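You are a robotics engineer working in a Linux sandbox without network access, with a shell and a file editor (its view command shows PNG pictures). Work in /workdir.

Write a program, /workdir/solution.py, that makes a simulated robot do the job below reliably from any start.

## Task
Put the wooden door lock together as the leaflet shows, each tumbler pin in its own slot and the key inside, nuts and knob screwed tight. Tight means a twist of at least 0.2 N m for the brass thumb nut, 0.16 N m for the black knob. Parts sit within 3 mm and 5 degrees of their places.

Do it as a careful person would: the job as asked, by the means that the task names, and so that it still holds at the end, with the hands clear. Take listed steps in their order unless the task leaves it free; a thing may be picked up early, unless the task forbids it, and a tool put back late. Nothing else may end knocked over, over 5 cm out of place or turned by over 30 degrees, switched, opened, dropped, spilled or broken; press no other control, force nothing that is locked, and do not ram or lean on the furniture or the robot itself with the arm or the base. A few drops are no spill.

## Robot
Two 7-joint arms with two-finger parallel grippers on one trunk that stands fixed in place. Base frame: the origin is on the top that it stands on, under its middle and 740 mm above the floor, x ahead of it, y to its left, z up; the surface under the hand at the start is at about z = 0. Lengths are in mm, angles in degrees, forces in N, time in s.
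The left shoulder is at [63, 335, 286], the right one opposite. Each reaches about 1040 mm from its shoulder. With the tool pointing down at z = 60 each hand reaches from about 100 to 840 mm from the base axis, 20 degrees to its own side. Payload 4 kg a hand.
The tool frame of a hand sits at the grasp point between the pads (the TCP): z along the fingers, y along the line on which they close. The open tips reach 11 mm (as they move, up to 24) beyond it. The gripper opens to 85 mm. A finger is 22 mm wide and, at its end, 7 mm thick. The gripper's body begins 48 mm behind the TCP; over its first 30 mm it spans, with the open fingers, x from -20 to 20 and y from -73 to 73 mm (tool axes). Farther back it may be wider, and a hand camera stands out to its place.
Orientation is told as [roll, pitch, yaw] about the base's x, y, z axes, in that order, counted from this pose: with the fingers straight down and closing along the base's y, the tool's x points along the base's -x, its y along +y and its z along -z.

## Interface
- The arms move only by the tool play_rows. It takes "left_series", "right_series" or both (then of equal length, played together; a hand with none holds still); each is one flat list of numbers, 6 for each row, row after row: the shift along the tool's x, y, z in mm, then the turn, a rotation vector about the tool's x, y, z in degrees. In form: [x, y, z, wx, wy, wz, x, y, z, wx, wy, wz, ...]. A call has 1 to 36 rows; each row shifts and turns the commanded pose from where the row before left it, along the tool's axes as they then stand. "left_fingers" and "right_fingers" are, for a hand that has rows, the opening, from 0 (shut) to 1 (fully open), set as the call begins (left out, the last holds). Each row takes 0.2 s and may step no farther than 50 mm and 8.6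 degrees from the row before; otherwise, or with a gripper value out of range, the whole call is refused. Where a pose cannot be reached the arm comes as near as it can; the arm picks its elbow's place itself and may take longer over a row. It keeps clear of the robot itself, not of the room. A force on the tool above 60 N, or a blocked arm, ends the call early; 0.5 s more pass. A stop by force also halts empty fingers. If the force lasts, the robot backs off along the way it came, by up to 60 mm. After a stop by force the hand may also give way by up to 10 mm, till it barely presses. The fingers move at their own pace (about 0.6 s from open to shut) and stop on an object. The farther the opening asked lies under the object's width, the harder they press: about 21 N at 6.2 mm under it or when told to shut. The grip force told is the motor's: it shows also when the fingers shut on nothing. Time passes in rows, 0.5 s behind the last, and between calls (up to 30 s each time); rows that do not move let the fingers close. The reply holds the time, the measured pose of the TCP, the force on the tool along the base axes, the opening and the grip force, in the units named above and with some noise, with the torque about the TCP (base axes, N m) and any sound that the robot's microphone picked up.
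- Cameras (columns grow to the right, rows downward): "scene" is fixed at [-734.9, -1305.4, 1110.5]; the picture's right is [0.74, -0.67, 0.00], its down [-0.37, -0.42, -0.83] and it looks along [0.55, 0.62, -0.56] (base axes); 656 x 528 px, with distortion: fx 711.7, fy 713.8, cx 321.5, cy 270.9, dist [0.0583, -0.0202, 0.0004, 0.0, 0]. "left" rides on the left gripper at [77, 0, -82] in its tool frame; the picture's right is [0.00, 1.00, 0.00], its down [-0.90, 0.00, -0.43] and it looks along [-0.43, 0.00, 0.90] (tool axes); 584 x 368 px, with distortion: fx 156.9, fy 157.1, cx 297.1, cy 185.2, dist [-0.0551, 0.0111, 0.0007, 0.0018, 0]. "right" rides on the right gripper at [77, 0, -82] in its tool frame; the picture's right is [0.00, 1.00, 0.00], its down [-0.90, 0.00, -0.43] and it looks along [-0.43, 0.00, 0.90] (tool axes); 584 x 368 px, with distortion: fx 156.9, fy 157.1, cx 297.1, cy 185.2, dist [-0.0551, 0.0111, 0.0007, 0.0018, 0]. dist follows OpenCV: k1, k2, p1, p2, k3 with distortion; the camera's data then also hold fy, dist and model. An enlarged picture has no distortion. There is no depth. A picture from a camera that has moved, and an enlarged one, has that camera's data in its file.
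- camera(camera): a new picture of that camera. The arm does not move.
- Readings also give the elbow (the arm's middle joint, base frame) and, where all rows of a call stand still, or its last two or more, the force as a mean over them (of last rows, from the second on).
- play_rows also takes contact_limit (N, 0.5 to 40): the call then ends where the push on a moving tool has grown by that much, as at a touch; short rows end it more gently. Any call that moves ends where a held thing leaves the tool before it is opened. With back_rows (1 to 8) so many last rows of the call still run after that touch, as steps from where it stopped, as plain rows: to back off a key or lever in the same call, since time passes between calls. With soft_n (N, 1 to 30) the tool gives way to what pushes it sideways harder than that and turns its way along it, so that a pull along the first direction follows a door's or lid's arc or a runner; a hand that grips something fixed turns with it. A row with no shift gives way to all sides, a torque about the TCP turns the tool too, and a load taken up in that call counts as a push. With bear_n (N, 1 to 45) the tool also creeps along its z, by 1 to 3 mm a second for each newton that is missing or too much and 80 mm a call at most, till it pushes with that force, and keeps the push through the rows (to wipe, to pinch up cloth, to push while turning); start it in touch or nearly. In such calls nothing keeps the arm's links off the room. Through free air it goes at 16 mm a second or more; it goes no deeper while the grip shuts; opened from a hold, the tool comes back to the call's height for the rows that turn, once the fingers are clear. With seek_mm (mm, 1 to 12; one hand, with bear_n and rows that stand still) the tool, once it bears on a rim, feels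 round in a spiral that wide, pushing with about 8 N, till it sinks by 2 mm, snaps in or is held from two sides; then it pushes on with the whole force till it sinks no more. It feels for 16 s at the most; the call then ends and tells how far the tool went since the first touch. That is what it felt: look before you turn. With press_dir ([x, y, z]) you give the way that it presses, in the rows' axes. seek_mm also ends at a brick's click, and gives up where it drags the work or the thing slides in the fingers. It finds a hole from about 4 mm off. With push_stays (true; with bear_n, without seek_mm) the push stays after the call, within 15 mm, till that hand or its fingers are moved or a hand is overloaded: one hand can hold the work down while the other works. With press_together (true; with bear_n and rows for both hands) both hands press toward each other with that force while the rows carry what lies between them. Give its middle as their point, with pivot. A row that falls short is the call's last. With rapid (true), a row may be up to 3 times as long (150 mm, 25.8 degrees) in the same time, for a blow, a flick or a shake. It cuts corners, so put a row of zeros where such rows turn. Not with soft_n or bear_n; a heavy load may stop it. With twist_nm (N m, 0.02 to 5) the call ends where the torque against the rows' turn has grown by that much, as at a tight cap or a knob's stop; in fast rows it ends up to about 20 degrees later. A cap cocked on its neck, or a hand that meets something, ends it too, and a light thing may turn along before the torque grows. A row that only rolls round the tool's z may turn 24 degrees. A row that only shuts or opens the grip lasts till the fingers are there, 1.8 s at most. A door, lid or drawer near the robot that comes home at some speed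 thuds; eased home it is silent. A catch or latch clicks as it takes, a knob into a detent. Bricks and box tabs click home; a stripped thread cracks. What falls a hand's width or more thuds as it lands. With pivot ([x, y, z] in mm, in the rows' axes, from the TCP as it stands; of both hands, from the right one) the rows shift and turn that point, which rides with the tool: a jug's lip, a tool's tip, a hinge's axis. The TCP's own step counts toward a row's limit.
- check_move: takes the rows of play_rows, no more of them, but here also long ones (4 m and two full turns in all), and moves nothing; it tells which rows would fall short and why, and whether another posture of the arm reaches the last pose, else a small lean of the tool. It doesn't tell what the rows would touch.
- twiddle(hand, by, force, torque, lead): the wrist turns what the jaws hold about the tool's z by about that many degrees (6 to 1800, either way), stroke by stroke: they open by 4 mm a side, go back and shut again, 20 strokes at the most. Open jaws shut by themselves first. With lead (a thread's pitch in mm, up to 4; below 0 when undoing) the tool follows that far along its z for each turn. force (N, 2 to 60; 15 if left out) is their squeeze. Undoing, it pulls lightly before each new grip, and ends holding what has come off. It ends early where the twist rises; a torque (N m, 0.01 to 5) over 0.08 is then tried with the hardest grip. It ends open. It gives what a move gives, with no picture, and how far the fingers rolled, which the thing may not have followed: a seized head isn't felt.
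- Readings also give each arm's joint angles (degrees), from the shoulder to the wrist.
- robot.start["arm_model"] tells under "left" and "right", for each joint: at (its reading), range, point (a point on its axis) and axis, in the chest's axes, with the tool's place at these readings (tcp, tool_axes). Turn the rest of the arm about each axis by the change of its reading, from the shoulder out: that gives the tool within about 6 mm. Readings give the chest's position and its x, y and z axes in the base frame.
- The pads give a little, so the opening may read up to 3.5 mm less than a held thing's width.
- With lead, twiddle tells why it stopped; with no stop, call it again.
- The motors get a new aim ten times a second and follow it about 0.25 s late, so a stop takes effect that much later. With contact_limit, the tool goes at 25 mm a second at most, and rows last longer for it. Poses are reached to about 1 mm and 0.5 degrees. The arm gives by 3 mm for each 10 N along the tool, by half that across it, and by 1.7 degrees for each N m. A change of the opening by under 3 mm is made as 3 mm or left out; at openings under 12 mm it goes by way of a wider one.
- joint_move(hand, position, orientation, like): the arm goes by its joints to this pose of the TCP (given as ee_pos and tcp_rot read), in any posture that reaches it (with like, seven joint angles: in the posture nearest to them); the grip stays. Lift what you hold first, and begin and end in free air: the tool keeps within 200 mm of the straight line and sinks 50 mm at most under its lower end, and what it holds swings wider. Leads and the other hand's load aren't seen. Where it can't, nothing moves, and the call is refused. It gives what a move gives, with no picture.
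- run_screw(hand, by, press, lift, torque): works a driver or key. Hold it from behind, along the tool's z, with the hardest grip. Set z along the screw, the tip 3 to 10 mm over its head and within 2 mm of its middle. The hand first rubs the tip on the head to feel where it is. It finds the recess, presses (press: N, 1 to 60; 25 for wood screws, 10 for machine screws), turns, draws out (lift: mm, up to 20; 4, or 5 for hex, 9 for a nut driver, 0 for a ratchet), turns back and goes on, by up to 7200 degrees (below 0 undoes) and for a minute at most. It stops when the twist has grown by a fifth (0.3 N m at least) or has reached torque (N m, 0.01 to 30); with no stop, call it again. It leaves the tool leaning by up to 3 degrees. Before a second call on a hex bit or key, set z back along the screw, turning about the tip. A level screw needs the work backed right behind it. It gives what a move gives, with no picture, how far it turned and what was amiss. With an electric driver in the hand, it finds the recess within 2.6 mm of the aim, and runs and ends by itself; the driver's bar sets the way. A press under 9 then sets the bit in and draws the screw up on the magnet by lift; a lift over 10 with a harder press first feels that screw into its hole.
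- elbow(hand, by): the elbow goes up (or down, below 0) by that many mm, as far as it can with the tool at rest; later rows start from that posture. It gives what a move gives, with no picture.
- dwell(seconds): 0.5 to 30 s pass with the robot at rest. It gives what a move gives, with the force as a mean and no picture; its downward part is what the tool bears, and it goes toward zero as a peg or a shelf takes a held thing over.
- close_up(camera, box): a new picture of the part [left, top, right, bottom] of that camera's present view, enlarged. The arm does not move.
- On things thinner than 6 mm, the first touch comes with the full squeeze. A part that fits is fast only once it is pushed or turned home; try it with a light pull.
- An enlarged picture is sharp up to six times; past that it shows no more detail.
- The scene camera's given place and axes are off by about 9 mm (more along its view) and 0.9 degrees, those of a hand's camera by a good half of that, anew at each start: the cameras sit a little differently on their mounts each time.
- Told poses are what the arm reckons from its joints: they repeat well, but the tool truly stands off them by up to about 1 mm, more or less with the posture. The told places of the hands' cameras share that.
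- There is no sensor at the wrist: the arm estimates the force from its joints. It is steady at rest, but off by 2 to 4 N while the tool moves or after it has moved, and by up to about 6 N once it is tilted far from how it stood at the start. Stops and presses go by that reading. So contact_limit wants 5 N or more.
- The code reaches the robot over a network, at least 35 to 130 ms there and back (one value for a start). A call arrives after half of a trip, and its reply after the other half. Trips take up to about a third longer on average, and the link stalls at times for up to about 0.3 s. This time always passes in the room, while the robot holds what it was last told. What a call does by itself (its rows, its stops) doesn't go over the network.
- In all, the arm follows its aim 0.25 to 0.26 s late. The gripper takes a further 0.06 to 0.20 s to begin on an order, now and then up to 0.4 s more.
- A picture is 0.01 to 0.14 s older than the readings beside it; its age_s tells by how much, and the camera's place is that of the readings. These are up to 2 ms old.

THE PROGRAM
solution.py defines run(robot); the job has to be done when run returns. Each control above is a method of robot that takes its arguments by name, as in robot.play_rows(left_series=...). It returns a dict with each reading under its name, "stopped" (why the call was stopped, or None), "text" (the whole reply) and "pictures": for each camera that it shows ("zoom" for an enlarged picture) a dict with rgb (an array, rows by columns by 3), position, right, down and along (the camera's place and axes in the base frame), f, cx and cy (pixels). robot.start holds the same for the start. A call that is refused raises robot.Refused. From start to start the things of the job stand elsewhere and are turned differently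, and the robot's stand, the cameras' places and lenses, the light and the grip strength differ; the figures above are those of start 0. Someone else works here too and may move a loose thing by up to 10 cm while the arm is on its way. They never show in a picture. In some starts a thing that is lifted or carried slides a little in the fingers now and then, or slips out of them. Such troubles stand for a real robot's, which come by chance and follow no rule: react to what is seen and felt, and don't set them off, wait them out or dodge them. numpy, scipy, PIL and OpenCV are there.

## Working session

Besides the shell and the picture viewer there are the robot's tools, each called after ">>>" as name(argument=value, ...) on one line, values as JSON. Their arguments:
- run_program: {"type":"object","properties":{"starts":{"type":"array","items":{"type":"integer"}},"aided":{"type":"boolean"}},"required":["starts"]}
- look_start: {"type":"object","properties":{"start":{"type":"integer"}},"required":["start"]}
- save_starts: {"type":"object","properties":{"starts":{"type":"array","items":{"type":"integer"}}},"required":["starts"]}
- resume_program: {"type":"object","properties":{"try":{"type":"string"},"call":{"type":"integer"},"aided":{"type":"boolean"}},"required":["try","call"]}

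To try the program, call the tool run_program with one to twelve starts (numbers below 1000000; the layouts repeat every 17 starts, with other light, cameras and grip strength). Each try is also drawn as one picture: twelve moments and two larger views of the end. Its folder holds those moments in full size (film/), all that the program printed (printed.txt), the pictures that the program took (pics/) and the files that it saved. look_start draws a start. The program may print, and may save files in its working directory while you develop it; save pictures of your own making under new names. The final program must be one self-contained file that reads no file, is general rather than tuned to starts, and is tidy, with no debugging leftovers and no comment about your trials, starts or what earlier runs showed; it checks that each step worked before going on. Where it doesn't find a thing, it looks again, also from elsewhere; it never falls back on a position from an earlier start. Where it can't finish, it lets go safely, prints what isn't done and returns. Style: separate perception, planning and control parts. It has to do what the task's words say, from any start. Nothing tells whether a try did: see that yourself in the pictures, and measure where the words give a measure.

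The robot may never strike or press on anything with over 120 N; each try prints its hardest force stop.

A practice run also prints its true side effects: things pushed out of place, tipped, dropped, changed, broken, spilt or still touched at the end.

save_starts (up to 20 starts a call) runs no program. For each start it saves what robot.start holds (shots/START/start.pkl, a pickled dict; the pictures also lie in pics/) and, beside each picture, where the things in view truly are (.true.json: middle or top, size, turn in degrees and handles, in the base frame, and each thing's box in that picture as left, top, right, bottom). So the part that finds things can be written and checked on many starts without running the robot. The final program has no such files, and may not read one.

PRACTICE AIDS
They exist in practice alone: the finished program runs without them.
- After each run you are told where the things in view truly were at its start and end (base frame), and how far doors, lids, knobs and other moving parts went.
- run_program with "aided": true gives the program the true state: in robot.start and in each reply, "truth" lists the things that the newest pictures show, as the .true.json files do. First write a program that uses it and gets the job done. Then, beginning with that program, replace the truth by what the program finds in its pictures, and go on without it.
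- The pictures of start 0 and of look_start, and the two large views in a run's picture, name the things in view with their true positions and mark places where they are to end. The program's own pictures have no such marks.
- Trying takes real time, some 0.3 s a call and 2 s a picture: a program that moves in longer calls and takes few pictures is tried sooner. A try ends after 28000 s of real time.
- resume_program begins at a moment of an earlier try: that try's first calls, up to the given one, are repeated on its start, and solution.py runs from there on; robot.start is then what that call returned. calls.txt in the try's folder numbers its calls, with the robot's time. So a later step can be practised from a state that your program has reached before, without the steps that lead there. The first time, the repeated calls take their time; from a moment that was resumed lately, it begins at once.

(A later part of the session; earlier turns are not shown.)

```bash
cd /workdir; cat src/e_job.py | sed -n 1,330p
```

```text
# ======================================================================================
# The job
# ======================================================================================

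class Workshop:
    """What is known of the bench, and how the arms get about in it."""

    def __init__(self, robot):
        self.link = Link(robot)
        _LINK[:] = [self.link]  #DBG
        self.arms = {side: Arm(self.link, side) for side in ("left", "right")}
        self.parts = [Part(seat.kind) for kind in KINDS.values() for seat in SEATS if seat.kind is kind]
        self.lock = self.leaflet = None
        self.parks, self.bench, self.misses = {}, [], []

    def other(self, arm):
        return next(other for other in self.arms.values() if other is not arm)

    def bodies(self, but=None):
        """The lock and the parts whose places are known."""
        parts = [(part.kind.shape, part.pose) for part in self.parts if part.pose is not None and part is not but]
        return [(LOCK, self.lock)] + parts

    def fixtures(self):
        """The leaflet and the wall behind it."""
        if self.leaflet is None:
            return []
        wall = carry(inv(self.lock), place_of(self.leaflet))[1] + LEAFLET_DEPTH
        return [(LEAFLET, self.leaflet), (Shape(boxes=[(-3e3, 3e3, wall, 3e3, 0, 3e3)]), self.lock)]

    def covers(self, but=None):
        """All that may hide something from a camera."""
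        return self.bodies(but) + self.fixtures() + TRUNK

    def room(self, arm, but=None, parked=True):
        """An arm's room, with the other arm parked, or else as it stands."""
        other = self.other(arm)
        body = other.kinematics.body(self.parks[other] if parked else other.joints)
        return Room(arm.kinematics, self.bodies(but) + self.fixtures(), body, self.misses)

    def loose(self):
        """The parts that aren't in yet and whose places are known."""
        return [part for part in self.parts if part.pose is not None and not part.seat]

    def neighbours(self, part):
        """The loose parts that lie close to one."""
        return [other for other in self.loose()
                if other is not part and is_near(part.kind, part.pose, other.kind.shape, other.pose)]

    def is_threaded(self, kind, pose):
        return any(on_stud(seat, pose, self.lock) for seat in SEATS if seat.kind is kind)

    def in_the_way(self, seat):
        """The parts to be taken off before a seat is filled, the topmost first: strays, and those of later steps."""
        def rank(part):
            return STEPS[part.kind.name], carry(part.pose, part.kind.shape.middle)[2]

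        strays = [part for part in self.loose()
                  if not on_bench(part.kind, part.pose) and not self.is_threaded(part.kind, part.pose)]
        later = [part for part in self.parts if part.seat and part.seat.step > seat.step]
        return sorted(strays + later, key=rank, reverse=True)

    def note_place(self, part, pose):
        part.pose = shift(*place_of(pose)) if self.is_threaded(part.kind, pose) else settled(part.kind, pose)
        if on_bench(part.kind, part.pose):
            self.bench.append(carry(part.pose, part.kind.shape.corners)[:, :2])

    def put_in(self, part, seat):
        part.pose, part.seat = self.lock @ seat.pose, seat

    def free_places(self, part, landing):
        """Poses on bare bench where a part could be set down as in `landing`: roomy ones near the lock first.

        The bench is known to reach to all that stands on it, and to be bare as far as the kit lies."""
        feet = [arm.kinematics.shoulder for arm in self.arms.values()] + list(carry(self.lock, LOCK.corners))
        feet += [] if self.leaflet is None else list(carry(self.leaflet, [(-210, 0, 0), (210, 0, 0)]))
        bench, things, places = Delaunay(np.concatenate(self.bench + [np.array(feet)[:, :2]])), self.covers(part), []
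        spots = grid(np.arange(-560, 421 - part.kind.shape.radius, 35), np.arange(-250, 271, 35), [0])
        spots = carry(self.lock, sorted(spots, key=norm))
        yaws = [0] if part.kind.turns == ROUND and lean(landing) < 25 else range(0, 360, 45)
        for spot, yaw in itertools.product(spots[bench.find_simplex(spots[:, :2]) >= 0], yaws):
            pose = shift(*spot) @ spin(Z, heading(self.lock) + yaw) @ landing
            points = carry(pose, part.kind.shape.skin)
            if (bench.find_simplex(points[:, :2]) >= 0).all() and (gap := clearance(points, things, 70, -np.inf)) >= 20:
                places.append((gap // 35, pose))
        return [pose for _, pose in sorted(places, key=lambda place: -place[0])]

    def travel(self, arm, joints, tool=None, load=None):
        """Take the arm to a posture along a clear way. `tool` is the exact pose to end in."""
        if tool is not None:
            joints = arm.kinematics.follow(joints, tool)
        for _ in range(3):
            for way in Router(self.room(arm, parked=False), arm.joints, joints, arm.opening, load).ways():
                stops = [(stop, None) for stop in way[:-1]] + [(way[-1], tool)]
                if len(way) > 2: note("  way", len(way))  #DBG
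                reached = len(list(itertools.takewhile(lambda stop: arm.swing_to(*stop), stops)))
                if reached == len(stops):
                    return
                if reached:
                    break
        raise Setback(f"the {arm.side} arm finds no clear way")

    def is_parked(self, arm):
        return np.abs(arm.joints - self.parks[arm])[:6].max() < 8

    def park(self, arm):
        if not self.is_parked(arm):
            self.travel(arm, np.r_[self.parks[arm][:6], np.clip(arm.joints[6], -100, 100)])

    def send(self, arm, joints, tool=None):
        """Get the other arm out of the way, and this one to a posture."""
        self.park(self.other(arm))
        self.travel(arm, joints, tool)


class Scout:
    """Takes the cameras about to find the lock and its parts."""

    SURVEYS = ((0, 0, 0), (-60, -115, 0), (110, 80, 0))

    def __init__(self, shop):
        self.shop, self.arm = shop, None

    def get_bearings(self):
        """Find the lock and the leaflet roughly, and choose where each arm is out of the way."""
        shop = self.shop
        for _ in range(4):
            pictures = [arm.picture() for arm in shop.arms.values()]
            rough = [find_lock([picture]) for picture in pictures]
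            seen = best_of(find_lock([arm.picture(surroundings(LOCK, seen.pose, 40))])
                           for arm, seen in zip(shop.arms.values(), rough) if seen.support)
            note("lock", seen.support and show(seen.pose), seen.support)  #DBG
            if seen.support > LIKELY:
                shop.lock = levelled(seen.pose)
                shop.leaflet = find_leaflet(pictures, shop.lock)
            if shop.leaflet is not None:
                break
            for arm in shop.arms.values():
                arm.move(lifted(arm.aim @ spin(Z, -np.sign(arm.joints[6] * arm.kinematics.sign) * 60), 25))
        if shop.lock is None:
            raise Setback("the lock's base is nowhere to be seen")
        for arm in shop.arms.values():
            shop.parks[arm] = shop.room(arm, parked=False).parking(carry(shop.lock, LOCK.corners))

    def calibrate(self, arm):
        """Measure where the camera sits on the hand, by looking at the lock from several sides."""
        shop, views, middle = self.shop, [], carry(self.shop.lock, LOCK.middle)
        wrists = np.sign(arm.joints[6]) * np.array([135, 45, -45, -135, -90, 0, 90])
        for wrist, (distance, aside) in zip(wrists, itertools.cycle(((290, 90), (240, -90), (290, -90), (240, 90)))):
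            self.take_stand(middle, distance, [arm], lambda joints, _: abs(joints[6] - wrist) / 3, aside)
            picture = arm.picture(surroundings(LOCK, shop.lock))
            seen = find_lock([picture])
            seen = fit(LOCK, seen.pose, [picture], UNBOUND) if seen.support else seen
            note("view", seen.support)  #DBG
            if seen.support > SURE:
                views.append((picture, seen.pose))
            if len(views) == 4:
                break
        if len(views) < 2:
            raise Setback(f"the {arm.side} camera can't make out the lock")
        arm.camera.mount, shop.lock = solve_mount(arm.camera, views)
        note("MOUNT", show(inv(arm.camera.told_mount) @ arm.camera.mount), show(shop.lock))  #DBG

    def stands(self, target, distance, arms, dislike=lambda joints, eye: 0.0, aside=0.0):
        """Where a camera sees the target from, as (cost, arm, posture)."""
        return [(cost + 6 * self.shop.is_parked(arm), arm, joints) for arm in arms
                for cost, joints in self.shop.room(arm).viewpoints(target, distance, arm.joints, dislike, aside)]

    def take_stand(self, target, distance, arms=None, *wishes):
        """Bring a camera to where it sees the target. Its arm is then the scout's arm."""
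        options = self.stands(target, distance, arms or self.shop.arms.values(), *wishes)
        if not options:
            raise Setback("no camera gets a view of the place")
        _, self.arm, joints = min(options, key=lambda option: option[0])
        self.shop.send(self.arm, joints)
        self.arm.open_wide()

    def look_over(self, spots, half, distance):
        """Close-ups of squares of the bench around the spots."""
        pictures, spots, arms = [], list(spots), self.shop.arms.values()
        square = grid([-half, 0, half], [-half, 0, half], [0]) @ self.shop.lock[:3, :3].T
        while options := [(*option, i) for i, spot in enumerate(spots) for option in self.stands(spot, distance, arms)]:
            _, arm, joints, i = min(options, key=lambda option: option[0])
            self.shop.send(arm, joints)
            arm.open_wide()
            view = View(arm.camera, arm.tool, arm.opening)
            seen = [k for k, spot in enumerate(spots) if k == i or (
                norm(spot[:2] - view.eye[:2, 3]) < 0.75 * distance and view.shows(spot + 0.9 * square).all())]
            pictures += [arm.picture(spots[k] + square) for k in seen]
            spots = [spot for k, spot in enumerate(spots) if k not in seen]
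        return pictures

    def survey(self, offset=SURVEYS[0], first=False):
        """Look over the whole bench for the parts whose places aren't known. At first they are all upright."""
        shop = self.shop
        pictures = self.look_over(carry(shop.lock, grid([-560, -280, 0, 290], [-110, 180], [0]) + offset), 175, 400)
        if first and shop.leaflet is not None:
            shop.leaflet = sight_leaflet(shop.leaflet, pictures)
        plan = PlanView(pictures, shop.lock, BENCH_RIM - 16, BENCH_REAR, 2.0, shop.covers())
        keep("stock", pictures, lock=shop.lock, leaflet=shop.leaflet, low=BENCH_RIM - 16, high=BENCH_REAR)  #DBG
        for part in shop.parts if first else ():
            seen = best_of(find_parts(part.kind, plan, shop.bodies(), [UPRIGHT], 10))
            note("stock", part.kind.name, seen.support and show(seen.pose), seen.support)  #DBG
            if seen.support > SURE:
                shop.note_place(part, seen.pose)
        for part in [part for part in shop.parts if part.pose is None]:
            leads = find_parts(part.kind, plan, shop.bodies(), part.kind.rests[:1 if first else None], 20)
            for lead in distinct(leads, 60, 180)[:4]:
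                if part.pose is None:
                    self.hunt(part, place_of(lead.pose), reach=70, distance=220, least=LIKELY)

    def scan(self, arm, part, place, reach):
        """A plan of close-ups that would show a part on the bench within reach of a place."""
        radius, lock = part.kind.shape.radius, self.shop.lock
        centre = levelled(lock @ shift(*np.maximum(carry(inv(lock), place)[:2], BENCH_RIM + reach)))
        half, view = reach + radius, View(arm.camera, arm.tool, arm.opening)
        count = int(np.ceil(half / max(110, 2 * radius)))
        steps = (2 * np.arange(count) + 1 - count) * half / count
        tile = grid([-1, 0, 1], [-1, 0, 1], [0, 0.3]) * (half / count + 10)
        tiles = [carry(centre, tile + offset) for offset in grid(steps, steps, [0])]
        pictures = [arm.picture(tile[view.shows(tile)]) for tile in tiles if view.shows(tile).sum() > 5]
        keep("wide", pictures, kind=part.kind.name, place=place, reach=reach, others=[(s.boxes, s.drums, p) for s, p in self.shop.covers(part)])  #DBG
        cell = 1.5 if radius < 30 else 2.0
        return PlanView(pictures, centre, (-half, -half), (half, half), cell, self.shop.covers(part))

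    def search_bench(self, arm, part, plan):
        """Sightings of a part in close-ups of the spots where a plan seems to show it on the bench."""
        kind, sightings = part.kind, []
        for lead in distinct(find_parts(kind, plan, self.shop.bodies(part), kind.rests, 4), 5, 25)[:4]:
            picture = arm.picture(surroundings(kind.shape, lead.pose, 20))
            seen = sight_loose(kind, lead.pose, picture, plan.covers)
            match = tint_match(kind, seen.pose, picture, bench_colour([plan]))
            sightings.append(Sighting(seen.pose, seen.support * match))
            note("lead", kind.name, show(lead.pose), lead.support, "->", show(seen.pose), seen.support, sightings[-1].support)  #DBG
            keep("lead", [picture], kind=kind.name, guess=lead.pose, pose=seen.pose)  #DBG
            if best_at_rest(kind, sightings).support > CLEAR:
                break
        return sightings

    def search_jointly(self, part, plans, leads, place, reach):
        """The best sighting of a part that may lie on other things, in the plans from several stands and a close-up."""
        kind, covers, stands, sightings = part.kind, plans[0].covers, [plan.pictures for plan in plans], []
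        for lead in distinct(find_anyhow(kind, stands, place, reach + kind.shape.radius, covers, leads), 5, 25)[:3]:
            picture = self.arm.picture(surroundings(kind.shape, lead.pose, 15))
            seen = sight_jointly(kind, lead.pose, [picture, *itertools.chain(*stands[:-1])], covers)
            match = tint_match(kind, seen.pose, picture, bench_colour(plans))
            sightings.append(Sighting(seen.pose, seen.support * (0.6 + 0.4 * match)))
            note("perch", kind.name, show(lead.pose), lead.support, "->", show(seen.pose), seen.support, match)  #DBG
            keep("perch", [picture], kind=kind.name, guess=lead.pose, pose=seen.pose)  #DBG
            if sightings[-1].support > BEYOND_DOUBT:
                break
        return best_of(sightings)

    def search_round(self, part, hint, place, reach, distance, least=0.0):
        """The best sighting of a part at a hinted pose or around a place, from up to three sides.

        One side will do for a part that is clearly as hinted or on the bench, or if no lead has the `least` support."""
        def nearness(_, eye):
            return sum(max(0.0, 110 - norm((eye - place_of(plan.pictures[0].eye))[:2])) / 3 for plan in plans)

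        plans, leads = [], []
        for _ in range(3):
            with contextlib.suppress(Setback):
                self.take_stand(place * (1, 1, 0), distance, None, nearness)
                if hint is not None:
                    leads.append(self.glance(self.arm, part, hint))
                    if leads[-1].support > CLEAR and same_lie(part.kind.shape, hint, leads[-1].pose):
                        return leads[-1]
                if (plan := self.scan(self.arm, part, place, reach)).bench:
                    plans.append(plan)
                    leads += self.search_bench(self.arm, part, plan)
            if best_at_rest(part.kind, leads).support > CLEAR or best_of(leads).support < least:
                return best_at_rest(part.kind, leads)
        if len(plans) < 2:
            return best_at_rest(part.kind, leads)
        return self.search_jointly(part, plans, [lead.pose for lead in leads], place, reach)

    def hunt(self, part, place, reach=170, distance=280, least=0.0):
        """Look for a part around a place, and once more from closer by where that leaves a doubt."""
        hint, part.pose = part.pose, None
        seen = self.search_round(part, hint, place, reach, distance, least)
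        if max(least, DOUBTFUL) < seen.support < (SURE + CLEAR) / 2:
            place = carry(seen.pose, part.kind.shape.middle)
            seen = best_of([seen, self.search_round(part, seen.pose, place, 50, 220)])
        note("HUNT", part.kind.name, seen.support and show(seen.pose @ shift(*part.kind.shape.middle)), seen.support, true_of(part.kind, place if seen.pose is None else place_of(seen.pose)))  #DBG
        if seen.support > SURE or (seen.support > FAIR and on_bench(part.kind, seen.pose)):
            self.shop.note_place(part, seen.pose)

    def recover(self, part, place):
        """Look for a part that has got away near a place, and at the loose ones that it may have pushed."""
        if part.pose is None or part.lost_at is None:
            part.lost_at = place
        self.hunt(part, place)
        for other in self.shop.neighbours(part) if part.pose is not None else ():
            with contextlib.suppress(Setback):
                self.check_resting(self.arm, other)

    def find(self, seat):
        """The parts that could go in a seat and whose places are known, after as many looks as that takes."""
        def known():
            return [part for part in self.shop.loose() if part.kind is seat.kind]

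        part = next(part for part in self.shop.parts if part.kind is seat.kind and not part.seat)
        for offset, place in zip(self.SURVEYS, (place_of(self.shop.lock), part.lost_at, None)):
            if not known():
                self.survey(offset)
            if not known() and place is not None:
                self.hunt(part, place, reach=220, distance=330)
        if not known():
            raise Setback(f"the {seat.kind.name} is nowhere to be seen")
        return known()

    def glance(self, arm, part, pose):
        """The sighting of a loose part in a close-up of where it should be."""
        picture = arm.picture(surroundings(part.kind.shape, pose))
        seen = sight_loose(part.kind, pose, picture, self.shop.covers(part))
        note("resting", part.kind.name, show(inv(pose) @ seen.pose), seen.support)  #DBG
        keep("resting", [picture], kind=part.kind.name, guess=pose, pose=seen.pose)  #DBG
        return seen

    def check_resting(self, arm, part):
        """Look at a part that the hand is about to take, and for it if it isn't as it was."""
        known = part.pose
        plain, least = (CLEAR, FAIR) if on_bench(part.kind, known) else (SURE, LIKELY)
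        seen = self.glance(arm, part, known)
        if seen.support < plain:
            other = best_at_rest(part.kind, self.search_bench(arm, part, self.scan(arm, part, place_of(known), 110)))
            seen = other if other.support > max(FAIR, seen.support + 0.05) else seen
```

```bash
cd /workdir; cat src/b_perception.py
```

```text
# ======================================================================================
# Perception
# ======================================================================================

Sighting = namedtuple("Sighting", "pose support")
RESTING = (30, 30, 0.7, 0.3, 0.3, 30)
UNMOVED = (0.7, 1, 0.3, 0.3, 0.3, 0.5)
SLID = (3, 1, 1.5, 0.4, 4, 0.6)
FIXED = (2, 2, 0.7, 0.15, 0.15, 0.4)
THREADED = (0.7, 0.7, 3, 0.2, 0.2, 0.2)
UNBOUND = (30, 30, 30, 10, 10, 30)
BEYOND_DOUBT, CLEAR, SURE, FAIR, LIKELY, DOUBTFUL, FAINT = 0.85, 0.76, 0.6, 0.52, 0.45, 0.33, 0.2


class Lens:
    """A pinhole camera's inner data, with OpenCV's distortion where it is told."""

    def __init__(self, data):
        self.focal = np.array([data["f"], data.get("fy", data["f"])], float)
        self.centre = np.array([data["cx"], data["cy"]], float)
        self.dist = data.get("dist")
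        self.size = np.array(data["rgb"].shape[1::-1])

    def project(self, local):
        flat = local[..., :2] / np.maximum(local[..., 2:], 1.0)
        if self.dist is not None:
            k1, k2, p1, p2, k3 = self.dist
            x, y = flat[..., 0], flat[..., 1]
            r2 = x * x + y * y
            bulge = 1 + r2 * (k1 + r2 * (k2 + r2 * k3))
            flat = np.stack([x * bulge + 2 * p1 * x * y + p2 * (r2 + 2 * x * x),
                             y * bulge + p1 * (r2 + 2 * y * y) + 2 * p2 * x * y], -1)
        return self.centre + self.focal * flat


def told_eye(data):
    """The camera's pose as a picture's data tell it."""
    eye = shift(*data["position"])
    eye[:3, :3] = Rotation.from_matrix(np.array([data["right"], data["down"], data["along"]]).T).as_matrix()
    return eye


class Camera:
    """A hand's camera: its full view's lens and its place on the tool, as told and as measured."""

    def __init__(self, data, tool):
        self.lens = Lens(data)
        self.told_mount = inv(tool) @ told_eye(data)
        self.mount = self.told_mount

    def box_around(self, tool, points):
        """The part of the full view that holds the points, with the view's own proportions."""
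        pixels = self.lens.project(carry(inv(tool @ self.mount), points))
        low, high = (np.clip(edge, 0, self.lens.size) for edge in (pixels.min(0), pixels.max(0)))
        size = self.lens.size * np.clip(((high - low + 6) / self.lens.size).max(), 1 / 6, 1)
        corner = np.clip((low + high - size) / 2, 0, self.lens.size - size)
        return [int(round(v)) for v in (*corner, *(corner + size))]


class View:
    """What a hand's camera has in sight with the tool at a pose and the fingers so far open."""

    def __init__(self, camera, tool, opening):
        self.camera, self.lens, self.tool, self.hand = camera, camera.lens, tool, hand_outline(round(opening))
        self.opening = opening  #DBG

    @property
    def eye(self):
        return self.tool @ self.camera.mount

    def project(self, points):
        return self.lens.project(carry(inv(self.eye), points))

    def scale(self, point):
        """Pixels to the millimetre at this point."""
        return self.lens.focal[0] / max(carry(inv(self.eye), point)[2], 30.0)

    def shows(self, points, covers=()):
        """Which points lie in the frame, hidden neither by the hand nor by the (shape, pose) covers."""
        local = carry(inv(self.eye), points)
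        pixels = self.lens.project(local)
        shown = (local[:, 2] > 20) & (pixels > 3).all(1) & (pixels < self.lens.size - 4).all(1)
        for shape, pose in ((self.hand, self.tool), *covers):
            back = inv(pose)
            shown[shown] = ~shape.hides(carry(back, place_of(self.eye)), carry(back, points[shown]))
        return shown


class Picture(View):
    """A picture of such a view. Its own data give the tool's turn more finely than the readings do."""

    def __init__(self, data, camera, tool_place, opening):
        super().__init__(camera, told_eye(data) @ inv(camera.told_mount), opening)
        self.tool[:3, 3] = tool_place
        self.lens, self.rgb = Lens(data), data["rgb"]
        self.tone = cv2.GaussianBlur(16 * np.sqrt(self.rgb.astype(np.float32) + 10), (0, 0), 0.7)


def sample(image, pixels, how=cv2.INTER_LINEAR):
    """An image's values at a table of pixel positions."""
    pixels = pixels.astype(np.float32)
    return cv2.remap(image, pixels[..., 0], pixels[..., 1], how, borderMode=cv2.BORDER_REPLICATE)


def match_edges(shape, pose, picture, reach, covers, frame):
    """Seek each visible edge of a shape within `reach` to either side of where it should be.

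    For each edge point this gives how far off an edge was found (mm), how strong that is, how that
    offset changes with a twist of the shape in `frame`, and the size of a pixel there."""
    points, directions = shape.edges_from(carry(inv(pose), place_of(picture.eye)))
    points, directions = carry(pose, points), directions @ pose[:3, :3].T
    shown = picture.shows(points, covers)
    for cover, cover_pose in covers:
        shown[shown] = cover.distance(carry(inv(cover_pose), points[shown])) > 1.5
    points, directions = points[shown], directions[shown]
    pixels = picture.project(points)
    slopes = np.stack([picture.project(points + 0.1 * axis) - pixels for axis in (X, Y, Z)], 2) / 0.1
    along = np.einsum("nij,nj->ni", slopes, directions)
    clear = norm(along, axis=1) > 0.3 * norm(slopes, axis=(1, 2)) / np.sqrt(2)
    if clear.sum() < 4:
        return np.zeros((0, 9))
    points, pixels, slopes, along = points[clear], pixels[clear], slopes[clear], along[clear]
    along /= norm(along, axis=1, keepdims=True)
    across = along[:, ::-1] * (1, -1)
    pull = np.einsum("ni,nij->nj", across, slopes)
    scale = norm(pull, axis=1)
    limit = np.maximum(reach * scale, 1.6)
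    steps = np.arange(-np.ceil(limit.max()) - 1.5, np.ceil(limit.max()) + 1.6, 0.5)
    line = pixels[:, None] + steps[:, None] * across[:, None]
    profile = sum(sample(picture.tone, line + k * along[:, None], cv2.INTER_CUBIC) for k in (-1.5, 0, 1.5)) / 3
    rise = norm(profile[:, 2:] - profile[:, :-2], axis=2)
    before, here, after, steps = rise[:, :-2], rise[:, 1:-1], rise[:, 2:], steps[2:-2]
    peak = (here >= before) & (here > after) & (np.abs(steps) <= limit[:, None])
    merit = peak * np.minimum(here, 25) * np.exp(-(steps / limit[:, None]) ** 2)
    best = np.arange(len(points)), merit.argmax(1)
    bend = np.minimum(before[best] - 2 * here[best] + after[best], -1e-6)
    offset = steps[best[1]] + 0.25 * np.clip((before[best] - after[best]) / bend, -1, 1)
    pull = pull / scale[:, None] @ frame[:3, :3]
    turn = np.radians(np.cross(carry(inv(frame), points), pull))
    return np.c_[offset / scale, here[best] * peak[best], 1 / scale, pull, turn]


def fit(shape, guess, pictures, spread, reaches=(3, 2, 1, 0.6), covers=(), frame=None):
    """Move a shape from a guessed pose till its edges lie on those of the pictures.

    `spread` tells how far the guess may be off along and about the axes of `frame`. The support
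    is the share of the shape's visible edges that the pictures then show."""
    frame = guess if frame is None else frame
    prior, twist, pose = np.diag(1 / np.square(spread, dtype=float)), np.zeros(6), guess
    for reach in (*reaches, reaches[-1]):
        found = np.concatenate([match_edges(shape, pose, p, reach, covers, frame) for p in pictures])
        if len(found) < 12:
            return Sighting(guess, 0.0)
        offset, strength, pixel, slopes = found[:, 0], found[:, 1], found[:, 2], found[:, 3:]
        noise = np.maximum(0.15, 0.4 * pixel)
        trust = np.clip((strength - 1.5) / 8, 0, 1) / (2 * noise) ** 2
        step = np.zeros(6)
        for width in (0.6, 0.4, 0.25, 0.25):
            weight = trust / (1 + ((offset - slopes @ step) / np.maximum(noise, width * reach)) ** 2) ** 2
            normal = slopes.T * weight
            step = np.linalg.solve(normal @ slopes + prior, normal @ offset - prior @ twist)
        twist += step
        pose = frame @ from_twist(twist) @ inv(frame) @ guess
        close = np.abs(offset - slopes @ step) < np.maximum(0.45, 0.8 * pixel)
    return Sighting(pose, support_of(close * np.clip((strength - 1.5) / 3, 0, 1), slopes[:, :3]))


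def support_of(shown, normals):
    """How well edges bear a pose out: from the share that is shown, over all and in the weakest direction."""
    share, slack = shown.mean(), 3 * np.eye(3)
    weakest = eigh(normals.T * shown @ normals + share * slack, normals.T @ normals + slack, eigvals_only=True)[0]
    return float(np.sqrt(share * max(weakest, 0)))


def best_of(sightings):
    return max(filter(None, sightings), key=lambda sighting: sighting.support, default=Sighting(None, 0.0))


def best_at_rest(kind, sightings):
    """The best of the sightings that have the part on the bench in one of its ways to rest."""
    return best_of(seen for seen in sightings if on_bench(kind, seen.pose))


def distinct(sightings, mm, degrees):
    """Of sightings in order of support, those that are worth a closer look and don't repeat a better one."""
    kept = []
    for seen in sightings:
        if seen.support > FAINT and not any(alike(seen.pose, other.pose, mm, degrees) for other in kept):
            kept.append(seen)
    return kept


def colour_of(tone):
    """Log brightness, red over green and green over blue."""
    red, green, blue = np.moveaxis(2 * np.log(np.maximum(tone, 1.0)), -1, 0)
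    return np.stack([green, red - green, green - blue], -1)


def tint_misfit(colour, tint):
    """How far a colour, counted from the bench's, is from a tint; 1 is the rim of what is usual."""
    return np.abs((colour - tint[0]) / tint[1]).max(-1)


def top_edges(shape, rest):
    """The upper edges of a shape at rest: their heights, and their places and outward normals as complex numbers."""
    up = rest[2, :3]
    points, directions = shape.edges_from(1e5 * up)
    top = (np.abs(directions @ up) < 0.8) & (shape.distance(points + 3 * up) > 0.2)
    keep = np.flatnonzero(top)[::max(1, top.sum() // 70)]
    points, directions = carry(rest, points[keep]), directions[keep] @ rest[:3, :3].T
    spots, normals = points @ (1, 1j, 0), np.exp(1j * np.angle(directions @ (1j, -1, 0)))
    return points[:, 2], spots, np.where(((spots - spots.mean()) / normals).real < 0, -normals, normals)


class PlanView:
    """Pictures redrawn from straight above on a grid, for any height of the things in them."""

    def __init__(self, pictures, frame, low, high, cell, covers=()):
        self.pictures, self.frame, self.covers = pictures, frame, list(covers)
        self.low, self.cell = np.asarray(low, float), cell
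        axes = [np.arange(a, b, cell) for a, b in zip(low, high)]
        self.size = tuple(len(axis) for axis in axes)
        self.places = carry(frame, grid(*axes, [0.0]))
        self.layers, self.bench = {}, {}
        for picture in pictures:
            bare = self.places[::7][picture.shows(self.places[::7], covers)]
            if len(bare) > 20:
                tones = sample(picture.tone, picture.project(bare)[None, :30000])[0]
                self.bench[picture] = np.median(colour_of(tones), 0)

    def layer(self, height):
        """The edges, as complex numbers with twice their normal's angle, and the colours at a height."""
        if height not in self.layers:
            points = self.places + height * Z
            edges, colours = np.zeros(self.size, np.complex64), np.zeros((*self.size, 3), np.float32)
            total = np.full(self.size, 1e-9, np.float32)
            for picture, bench in self.bench.items():
                shown = cv2.erode(np.uint8(picture.shows(points, self.covers).reshape(self.size)), np.ones((3, 3)))
                if not shown.any():
                    continue
                blur = 0.4 * self.cell * picture.scale(points[shown.ravel() > 0].mean(0))
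                pixels = picture.project(points).reshape(*self.size, 2)
                tone = sample(cv2.GaussianBlur(picture.tone, (0, 0), blur), pixels)
                dx, dy = (cv2.Scharr(tone, -1, j, 1 - j) / 32 for j in (0, 1))
                edge = ((dx + 1j * dy) ** 2).sum(2) / ((dx * dx + dy * dy).sum(2) + 60)
                ray = points - place_of(picture.eye)
                weight = shown * (np.abs(ray[:, 2]) / norm(ray, axis=1)).reshape(self.size) ** 8
                edges, total = edges + weight * edge, total + weight
                colours = colours + weight[..., None] * (colour_of(tone) - bench)
            self.layers[height] = ((edges / total).astype(np.complex64), colours / total[..., None], total > 2e-9)
        return self.layers[height]

    def search(self, shape, rest, count, allowed, turns=360):
        """The likeliest poses of a shape that lies as in `rest`, but turned, and shifted to an allowed cell.

        Its four sides are scored apart, so that one strong edge counts for less than a faint outline."""
        heights, spots, normals = top_edges(shape, rest)
        heights, level = np.unique(np.round(heights / 3) * 3, return_inverse=True)
        sides = np.round(np.angle(normals) / (np.pi / 2)) % 4 == np.arange(4)[:, None]
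        sizes, reach = np.maximum(sides.sum(1), 1), np.abs(spots).max() / self.cell
        pad = int(reach) + 2
        stack = np.pad([self.layer(height)[0] for height in heights], ((0, 0), (pad, pad), (pad, pad)))
        rows, columns = np.nonzero(allowed)
        starts = (rows + pad) * stack.shape[2] + columns + pad
        yaws = np.arange(0, max(turns, 1), 360 / np.ceil(4 * reach if turns else 1))
        scores = np.zeros((len(yaws), len(starts)), np.float32)
        for score, turn in zip(scores, np.exp(1j * np.radians(yaws))):
            at = np.round(spots * turn / self.cell)
            offsets = ((level * stack.shape[1] + at.real) * stack.shape[2] + at.imag).astype(int)
            weights = (sides / sizes[:, None] * np.conj(normals * turn) ** 2).astype(np.complex64)
            means = np.einsum("ij,jk->ik", weights, stack.take(offsets[:, None] + starts)).real
            score[:] = np.exp(np.average(np.log(np.maximum(means, 0) + 0.02), 0, np.sqrt(sizes)))
        leads = []
        while len(leads) < count and scores.size and scores.max() > 0.035:
            yaw, cell = np.unravel_index(scores.argmax(), scores.shape)
            place = self.low + self.cell * np.array([rows[cell], columns[cell]])
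            leads.append(Sighting(self.frame @ shift(*place) @ spin(Z, yaws[yaw]) @ rest, scores.max()))
            near = np.hypot(rows - rows[cell], columns - columns[cell]) * self.cell < max(10, shape.radius / 8)
            scores[np.ix_(np.abs(wrap(yaws - yaws[yaw])) < 20, near)] = 0
        return leads


class Relief:
    """Where a kind of part may be around a place, from pictures taken at several stands.

    Space is cut into cells. A cell's evidence is high where the stands agree on a surface that no known
    thing accounts for, and where they all see the part's colour in front of another one.
    Poses come in bulk here, as arrays of rotations and of the places of the part's middle."""
< truncated lines 291-394 >
...dence."""
        points, normals = self.shape.facets
        turns = np.float32(Rotation.random(3 * count).as_matrix())
        turns = turns[np.ptp(turns[:, 2] @ self.shape.corners.T, axis=1) < 115][:count]
        odds = np.maximum(gaussian_filter(self.evidence, (3, 3, 0)), 1e-9).ravel().astype(float) ** 3
        cells = np.transpose(np.unravel_index(RANDOM.choice(len(odds), len(turns), p=odds / odds.sum()), self.size))
        upper = (RANDOM.random((len(turns), points.shape[1])) * (turns[:, 2] @ normals > 0.4)).argmax(1)
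        return turns, self.low + self.cell * cells - np.einsum("nij,jn->ni", turns, points[:, upper])

    def bettered(self, turns, places, step, blur, leaps):
        """For each pose, the best of it and eleven variants about a step away, and its score.

        With leaps, some variants are rolled, flipped or slid lengthwise."""
        half, count = (self.shape.high - self.shape.low) / 2, len(turns)
        lengthwise, levers = np.eye(3)[half.argmax()], np.sqrt(half @ half - half ** 2)
        changes = RANDOM.normal(size=(count, 12, 6)) * (RANDOM.random((count, 12, 6)) < 0.45)
        changes *= step * np.r_[np.sqrt(half / half.min()), 1 / levers]
        changes[:, 0] = 0
        if leaps:
            changes[:, 1:3, 3:] = lengthwise * RANDOM.uniform(-np.pi, np.pi, (count, 2, 1))
            changes[:, 3, 3:] = np.pi * np.eye(3)[RANDOM.integers(3, size=count)]
            changes[:, 4:6] = np.r_[lengthwise, 0, 0, 0] * RANDOM.normal(size=(count, 2, 1)) * half.max() / 4
        changes, turns = changes.reshape(-1, 6), turns.repeat(12, 0)
        places = places.repeat(12, 0) + np.einsum("nij,nj->ni", turns, changes[:, :3])
        turns = turns @ np.float32(Rotation.from_rotvec(changes[:, 3:]).as_matrix())
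        scores = self.scores(turns, places, blur)
        best = 12 * np.arange(count) + scores.reshape(-1, 12).argmax(1)
        return turns[best], places[best], scores[best]

    def search(self, count):
        """The likeliest poses: chance poses, bettered step by step, and at last the best ones turned every way up."""
        turns, places = map(np.concatenate, zip(*(self.scattered(10000) for _ in range(5))))
        scores = self.scores(turns, places)
        stages = [(step, None, False) for step in np.geomspace(8, 4, 5)]
        stages += [(step, 1.5 if step > 1.8 else 0.5, True) for step in np.geomspace(4, 1, 30)]
        for stage, size in zip(stages, np.geomspace(1500, 150, len(stages))):
            kept = spread_out(places, scores, int(size))
            turns, places, scores = self.bettered(turns[kept], places[kept], *stage)
        best = np.argsort(-scores)[:12]
        turns = np.r_[turns, (turns[best, None] @ self.QUARTER_TURNS).reshape(-1, 3, 3)]
        places = np.r_[places, places[best].repeat(len(self.QUARTER_TURNS), 0)]
        for step in np.geomspace(3, 0.7, 20):
            turns, places, scores = self.bettered(turns, places, step, 1.5 if step > 1.8 else 0.5, False)
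        leads = []
        for i in np.argsort(-scores):
            pose = from_twist(np.r_[places[i], Rotation.from_matrix(turns[i]).as_rotvec(degrees=True)])
            pose = pose @ shift(*-self.shape.middle)
            if len(leads) < count and not any(same_lie(self.shape, pose, lead) for lead in leads):
                leads.append(pose)
        return leads


def spread_out(places, scores, count):
    """The indices of the best scores, where each counts for less the more better ones lie close to it."""
    squares = np.int32(places[:, :2] / 25 + RANDOM.random(2)) @ (1000, 1)
    order = np.lexsort((-scores, squares))
    rivals = np.arange(len(order)) - np.searchsorted(squares[order], squares[order])
    return order[np.argsort(-scores[order] / (12 + rivals))[:count]]


def same_lie(shape, a, b):
    """Whether two poses put a shape in about the same place. A round one may be turned about its axis."""
    if len(shape.boxes):
        return alike(a, b, 5, 12)
    return norm(place_of(a) - place_of(b)) < 5 and a[:3, 2] @ b[:3, 2] > 0.98


def bench_colour(plans):
    return np.median([colour for plan in plans for colour in plan.bench.values()], 0)


def tint_match(kind, pose, picture, bench):
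    """1 if a part at this pose has its kind's colour in the picture, down to 0 if it has not."""
    pixels = picture.project(carry(pose, kind.shape.core))
    colour = np.median(colour_of(sample(picture.tone, pixels[None])[0]), 0) - bench
    return float(np.clip(1.8 - tint_misfit(colour, kind.tint), 0, 1))


def judge(kind, guess, plan, covers):
    """A part fitted to the nearest pictures of a plan; a wrong colour lessens its support."""
    core = carry(guess, kind.shape.core)
    shares = {picture: picture.shows(core, covers).mean() for picture in plan.bench}
    pictures = [picture for picture, share in shares.items() if share > max(0.3, 0.7 * max(shares.values()))]
    pictures = sorted(pictures, key=lambda picture: -picture.scale(place_of(guess)))[:3]
    if not pictures:
        return None
    spread = RESTING if on_bench(kind, guess) else UNBOUND
    sightings = [fit(kind.shape, guess, [picture], spread, (4, 2, 1, 0.6), covers, shift(*core.mean(0)))
                 for picture in pictures]
    support = np.mean(sorted(sighting.support for sighting in sightings)[-2:])
    match = max(tint_match(kind, seen.pose, picture, plan.bench[picture]) for seen, picture in zip(sightings, pictures))
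    return Sighting(best_of(sightings).pose, support * match)


def find_parts(kind, plan, others, rests, count):
    """Sightings of a part that lies on the bench as one of the rests, clear of the other things, the best first."""
    found = []
    for rest in rests:
        core = carry(rest, kind.shape.core)
        heights = core[np.hypot(*core[:, :2].T) < 9][:, 2]
        _, colours, shown = plan.layer(np.round((heights.max() + 2.5) / 3) * 3)
        allowed = cv2.dilate((shown & (tint_misfit(colours, kind.tint) < 1.3)).astype(np.uint8), np.ones((3, 3))) > 0
        places = plan.places[allowed.ravel()] + heights.mean() * Z
        allowed[allowed] = np.min([shape.distance(carry(inv(pose), places)) for shape, pose in others], 0) > 3
        turns = 360 if lean(rest) > 45 else 0 if kind.turns == ROUND else 360 / len(kind.turns)
        for guess, _ in plan.search(kind.shape, rest, count, allowed, turns):
            seen = judge(kind, guess, plan, plan.covers + others)
            if seen and abs(gap_to(kind, seen.pose, others)) < 7:
                found.append(seen)
                if seen.support > BEYOND_DOUBT:
                    break
    return sorted(found, key=lambda sighting: -sighting.support)


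def find_anyhow(kind, stands, place, half, covers, leads):
    """Sightings from several stands of a part that may lie any way up and on anything, the best first."""
    pictures = list(itertools.chain(*stands))
    guesses = [*leads, *Relief(kind, stands, place, half, covers).search(24)]
    found = [sight_jointly(kind, guess, pictures, covers) for guess in guesses]
    return sorted(found, key=lambda sighting: -sighting.support)


def sight_jointly(kind, guess, pictures, covers):
    """A part fitted to all the pictures that show it. It counts for less if it floats, and not if it is sunk."""
    core = carry(guess, kind.shape.core)
    pictures = [picture for picture in pictures if picture.shows(core, covers).mean() > 0.15]
    if not pictures:
        return Sighting(guess, 0.0)
    pose, support = fit(kind.shape, guess, pictures, UNBOUND, (3, 1.5, 0.7), covers, shift(*core.mean(0)))
    return Sighting(pose, support * np.interp(gap_to(kind, pose, covers), (-6, -3, 3, 6), (0, 1, 1, 0.9)))


def gap_to(kind, pose, things):
    """How far a part at this pose is from touching the bench or one of the things; below zero if it is sunk in."""
    points = carry(pose, kind.shape.skin)
    return min(points[:, 2].min(), *(shape.distance(carry(inv(at), points)).min() for shape, at in things))


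def on_bench(kind, pose):
    """Whether a part at this pose lies on the bench in one of its ways to rest."""
    return any(frame[2, 2] > 0.998 and abs(frame[2, 3]) < 2.5 for frame in pose @ inv(kind.rests))


def fallen(kind, pose):
    """The pose of a part that has come down from this pose into its nearest way to rest."""
    rest = max(kind.rests, key=lambda rest: rest[2, :3] @ pose[2, :3])
    return levelled(pose @ inv(rest)) @ rest


def settled(kind, pose):
    """The pose, made exact if the part lies on the bench in one of its ways to rest."""
    if kind.turns == ROUND and lean(pose) > 25:
        pose = pose @ spin(Z, np.degrees(np.arctan2(-pose[2, 1], -pose[2, 0])))
    return fallen(kind, pose) if on_bench(kind, pose) else pose


def sight_loose(kind, guess, picture, covers):
    """A part near a guessed pose: at the same height and slant, or else tipped a little."""
    middle = shift(*carry(guess, kind.shape.core).mean(0))
    best = resting = fit(kind.shape, guess, [picture], RESTING, (6, 3, 1.5, 0.7), covers, middle)
    swing = min(22.0, 900 / kind.shape.radius / 2)
    for roll, pitch in grid((0, -swing, swing), (0, -swing, swing)):
        if best.support > (CLEAR if best is resting else 0.9):
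            break
        start = middle @ spin((roll, pitch, 0), 1.0) @ inv(middle) @ guess
        seen = fit(kind.shape, start, [picture], UNBOUND, (8, 5, 3, 1.5, 0.7), covers, middle)
        if seen.support > max(best.support, resting.support + 0.12) and abs(gap_to(kind, seen.pose, covers)) < 3.5:
            best = seen
    if best is not resting:
        flat = fit(kind.shape, fallen(kind, best.pose), [picture], RESTING, (4, 2, 1, 0.7), covers, middle)
        if flat.support > best.support - 0.12 and gap_to(kind, flat.pose, covers) > -3.5:
            return flat
    return best


def in_seat(error):
    """Whether a part that is this far from its seat counts as being in it."""
    return alike(UPRIGHT, error, 2.6, 3.5)


def in_place(seat, pose, lock):
    """Whether a part at this pose fills a seat that has no thread."""
    return not seat.thread and in_seat(seat_error(seat.kind, pose, lock @ seat.pose))


def on_stud(seat, pose, lock):
    """Whether a part at this pose is on the thread of this seat."""
    error = seat_error(seat.kind, pose, lock @ seat.pose)
    depth = seat.rim - seat.pose[2, 3]
    return bool(seat.thread) and error[2, 3] < depth - 2 and alike(UPRIGHT, lifted(error, -error[2, 3]), 8, 12)


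def seat_error(kind, pose, goal):
    """A part's pose in its seat's frame, with the turn taken out that leaves it looking the same."""
    error = inv(goal) @ pose
    turns = [-heading(error)] if kind.turns == ROUND else kind.turns
    return max((error @ spin(Z, turn) for turn in turns), key=np.trace)


def surroundings(shape, pose, margin=12.0):
    """The corners of a box round a part."""
    return carry(pose, grid(*zip(shape.low - margin, shape.high + margin)))


def sight_seated(seat, goal, picture, covers):
    """A part in its seat, whose pose is `goal`, or on its way down the thread."""
    best = fit(seat.kind.shape, goal, [picture], FIXED, (3, 2, 1, 0.6), covers)
    for height in (0, 3, 6) if seat.thread else ():
        seen = fit(seat.kind.shape, lifted(goal, height), [picture], THREADED, (3, 2, 1, 0.6), covers)
        best = seen if height == 0 or seen.support > best.support + 0.05 else best
    return best


def sight_held(kind, guess, pictures, covers):
    """A part between the fingers, where it may have slid or swung from the guessed pose."""
    pads = pictures[0].tool @ shift(0, 0, 18)
    best = fit(kind.shape, guess, pictures, UNMOVED, (1.5, 0.8, 0.5), covers, pads)
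    for x, z, swing in grid((0, -4, 4), (0, 4), (0, -6, 6)):
        if best.support > 0.93 or (best.support > 0.8 and (x or z or swing)):
            break
        start = pads @ shift(x, 0, z) @ spin(Y, swing) @ inv(pads) @ guess
        slid = fit(kind.shape, start, pictures, SLID, (3, 1.5, 0.8, 0.5), covers, pads)
        best = slid if slid.support > best.support + 0.06 else best
    return best


def find_lock(pictures):
    """The best sighting of the lock's base within the arms' reach."""
    plan = PlanView(pictures, np.eye(4), (100, -700), (900, 700), 5.0)
    guesses = [lead.pose for lead in plan.search(LOCK, np.eye(4), 10, plan.layer(30.0)[2])]
    guesses += [guess @ spin(Z, 180) for guess in guesses[:4]]
    return best_of(fit(LOCK, guess, pictures, (30, 30, 6, 0.5, 0.5, 30), (8, 5, 3, 2)) for guess in guesses)


def find_leaflet(pictures, lock):
    """The pose of the leaflet's face: a pale sheet that stands behind the lock. None if there is none."""
    rim = [(x, 0, 0, 1) for x in spaced(-200, 200, 25)]
    rim += [(210 * side, y, -side, 0) for side in (1, -1) for y in spaced(10, 160, 15)]
    rim = np.array(rim, float)
    pairs = np.stack([np.c_[rim[:, :2] + way * 7 * rim[:, 2:], np.zeros(len(rim))] for way in (1, -1)])
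    places = grid(np.arange(-400, 401, 8.0), np.arange(130, 420, 6.0), [0.0]) @ lock[:3, :3].T
    best, best_score = None, 0.2 * len(rim)
    for yaw in range(-14, 15, 2):
        face = lock @ spin(Z, yaw) @ LEAFLET_LEAN
        score = np.zeros(len(places))
        for picture in pictures:
            pixels = picture.project(places[:, None] + carry(face, pairs.reshape(-1, 3)))
            inside, outside = np.split(sample(picture.tone.min(2), pixels), 2, axis=1)
            framed = np.logical_and(*np.split(((pixels > 0) & (pixels < picture.lens.size)).all(2), 2, axis=1))
            score += (framed * np.clip((inside - outside) / 40, -1, 1)).sum(1) / len(pictures)
        if score.max() > best_score:
            best, best_score = shift(*places[score.argmax()]) @ face, score.max()
    return best


def sight_leaflet(guess, pictures):
    """The leaflet's face more exactly, near a guessed pose."""
    seen = fit(SHEET, guess, pictures, (30, 30, 2, 1, 0.3, 10), (14, 8, 4, 2, 1), frame=guess @ inv(LEAFLET_LEAN))
    return levelled(seen.pose) @ LEAFLET_LEAN if seen.support > LIKELY else guess


def solve_mount(camera, views):
    """The camera's place on the tool and the lock's pose that best explain (picture, lock as seen) pairs."""
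    marks = grid([-130, 0, 130], [-80, 0, 80], [15, 50])
    seen = [carry(inv(picture.eye) @ lock, marks) for picture, lock in views]
    first = views[0][1]
    level = shift(*first[:2, 3]) @ spin(Z, heading(first))
    spread = np.array([6, 6, 6, 0.7, 0.7, 0.7, 30, 30, 0.2, 0.03, 0.03, 10])

    def unpack(values):
        return camera.told_mount @ from_twist(values[:6]), level @ from_twist(values[6:])

    def misfits(values):
        mount, lock = unpack(values)
        local = [carry(inv(picture.tool @ mount) @ lock, marks) for picture, _ in views]
        return np.array([a[:, :2] - b[:, :2] * a[:, 2:] / b[:, 2:] for a, b in zip(local, seen)])

    return unpack(least_squares(lambda v: np.r_[misfits(v).ravel(), v / spread], np.zeros(12), x_scale=spread).x)
```

```bash
cd /workdir; cat dev/t_find2.py; cat dev/common.py; free -m; nproc
```

```text
from common import *
NM={'notched sliding bar':'bar','toothed wooden key':'key','lock front board':'front board','brass thumb nut':'nut','black knob':'knob',**{c+' tumbler pin':c+' pin' for c in PINS}}
for f in sorted(glob.glob('/workdir/runs/0[23][1-7]_*/k/001_stock.pkl'))[int(sys.argv[1])::2]:
    st=int(f.split('start')[1].split('/')[0]); d=pickle.load(open(f,'rb')); P=[unpack(p) for p in d['pictures']]
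    t0=time.time()
    lock=d['lock']; wall=[(LEAFLET,d['leaflet'])]
    plan=PlanView(P,lock,BENCH_RIM-16,BENCH_REAR,2.0,[(LOCK,lock)]+wall+TRUNK)
    others=[(LOCK,lock)]; out=[]
    T=[t for t in truth(st) if t['name'] in NM]
    for kind in KINDS.values():
        for _ in range(4 if kind.name=='nut' else 1):
            fs=find_parts(kind,plan,others,kind.rests[:1],10); s=fs[0]
            c=carry(s.pose,kind.shape.middle); err=min([norm(c[:2]-t['centre'][:2]) for t in T if NM[t['name']]==kind.name] or [-1])
            nxt=[x.support for x in fs if norm(place_of(x.pose)-place_of(s.pose))>20]
            out.append(f"{kind.name[:6]} {s.support:.2f}/{max(nxt,default=0):.2f} e{err:.0f}"); others.append((kind.shape,s.pose))
    print(st,' | '.join(out),round(time.time()-t0))
import sys,pickle,time,json,glob; sys.path.insert(0,'/workdir/dev')
from prog import *
def truth(s):
    T={}
    for c in ['scene','left','right']:
        for t in json.load(open(f'/workdir/shots/{s%17}/pics/000_{c}.true.json'))['things']: T[(t['name'],tuple(t['centre']))]=t
    return list(T.values())
SH={'notched sliding bar':BAR,'toothed wooden key':KEY,'lock front board':BOARD,'brass thumb nut':NUT,'black knob':KNOB,**{c+' tumbler pin':PINS[c] for c in PINS}}
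def tpose(t): return shift(*t['centre'][:2])@spin(Z,t['yaw'])
def surveys():
    for f in sorted(glob.glob('/workdir/runs/012*/survey.pkl')+glob.glob('/workdir/runs/*/k/*survey.pkl')):
        s=int(f.split('start')[1].split('/')[0]); d=pickle.load(open(f,'rb'))
        yield s,d,[unpack(p) for p in d['pictures']]
def overlay(p,items,k=1):
    im=cv2.resize(p.rgb,None,fx=k,fy=k,interpolation=cv2.INTER_CUBIC) if k!=1 else p.rgb.copy()
    for shape,pose,col in items:
        P,_=shape.edges_from(carry(inv(pose),place_of(p.eye))); P=carry(pose,P); P=P[p.shows(P)]
        for q in p.project(P): cv2.circle(im,tuple(np.round((q*k+(k-1)/2)*16).astype(int).tolist()),10,col,-1,cv2.LINE_AA,4)
    return im
def save(ims,cols,name='a'):
    h=max(i.shape[0] for i in ims); w=max(i.shape[1] for i in ims)
    M=np.zeros((h*((len(ims)+cols-1)//cols),w*cols,3),np.uint8)
    for i,im in enumerate(ims): M[(i//cols)*h:(i//cols)*h+im.shape[0],(i%cols)*w:(i%cols)*w+im.shape[1]]=im
    cv2.imwrite(f'/workdir/pics/{name}.png',M[...,::-1])
               total        used        free      shared  buff/cache   available
Mem:            3984         403        2869          13         982        3581
Swap:              0           0           0
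2
```

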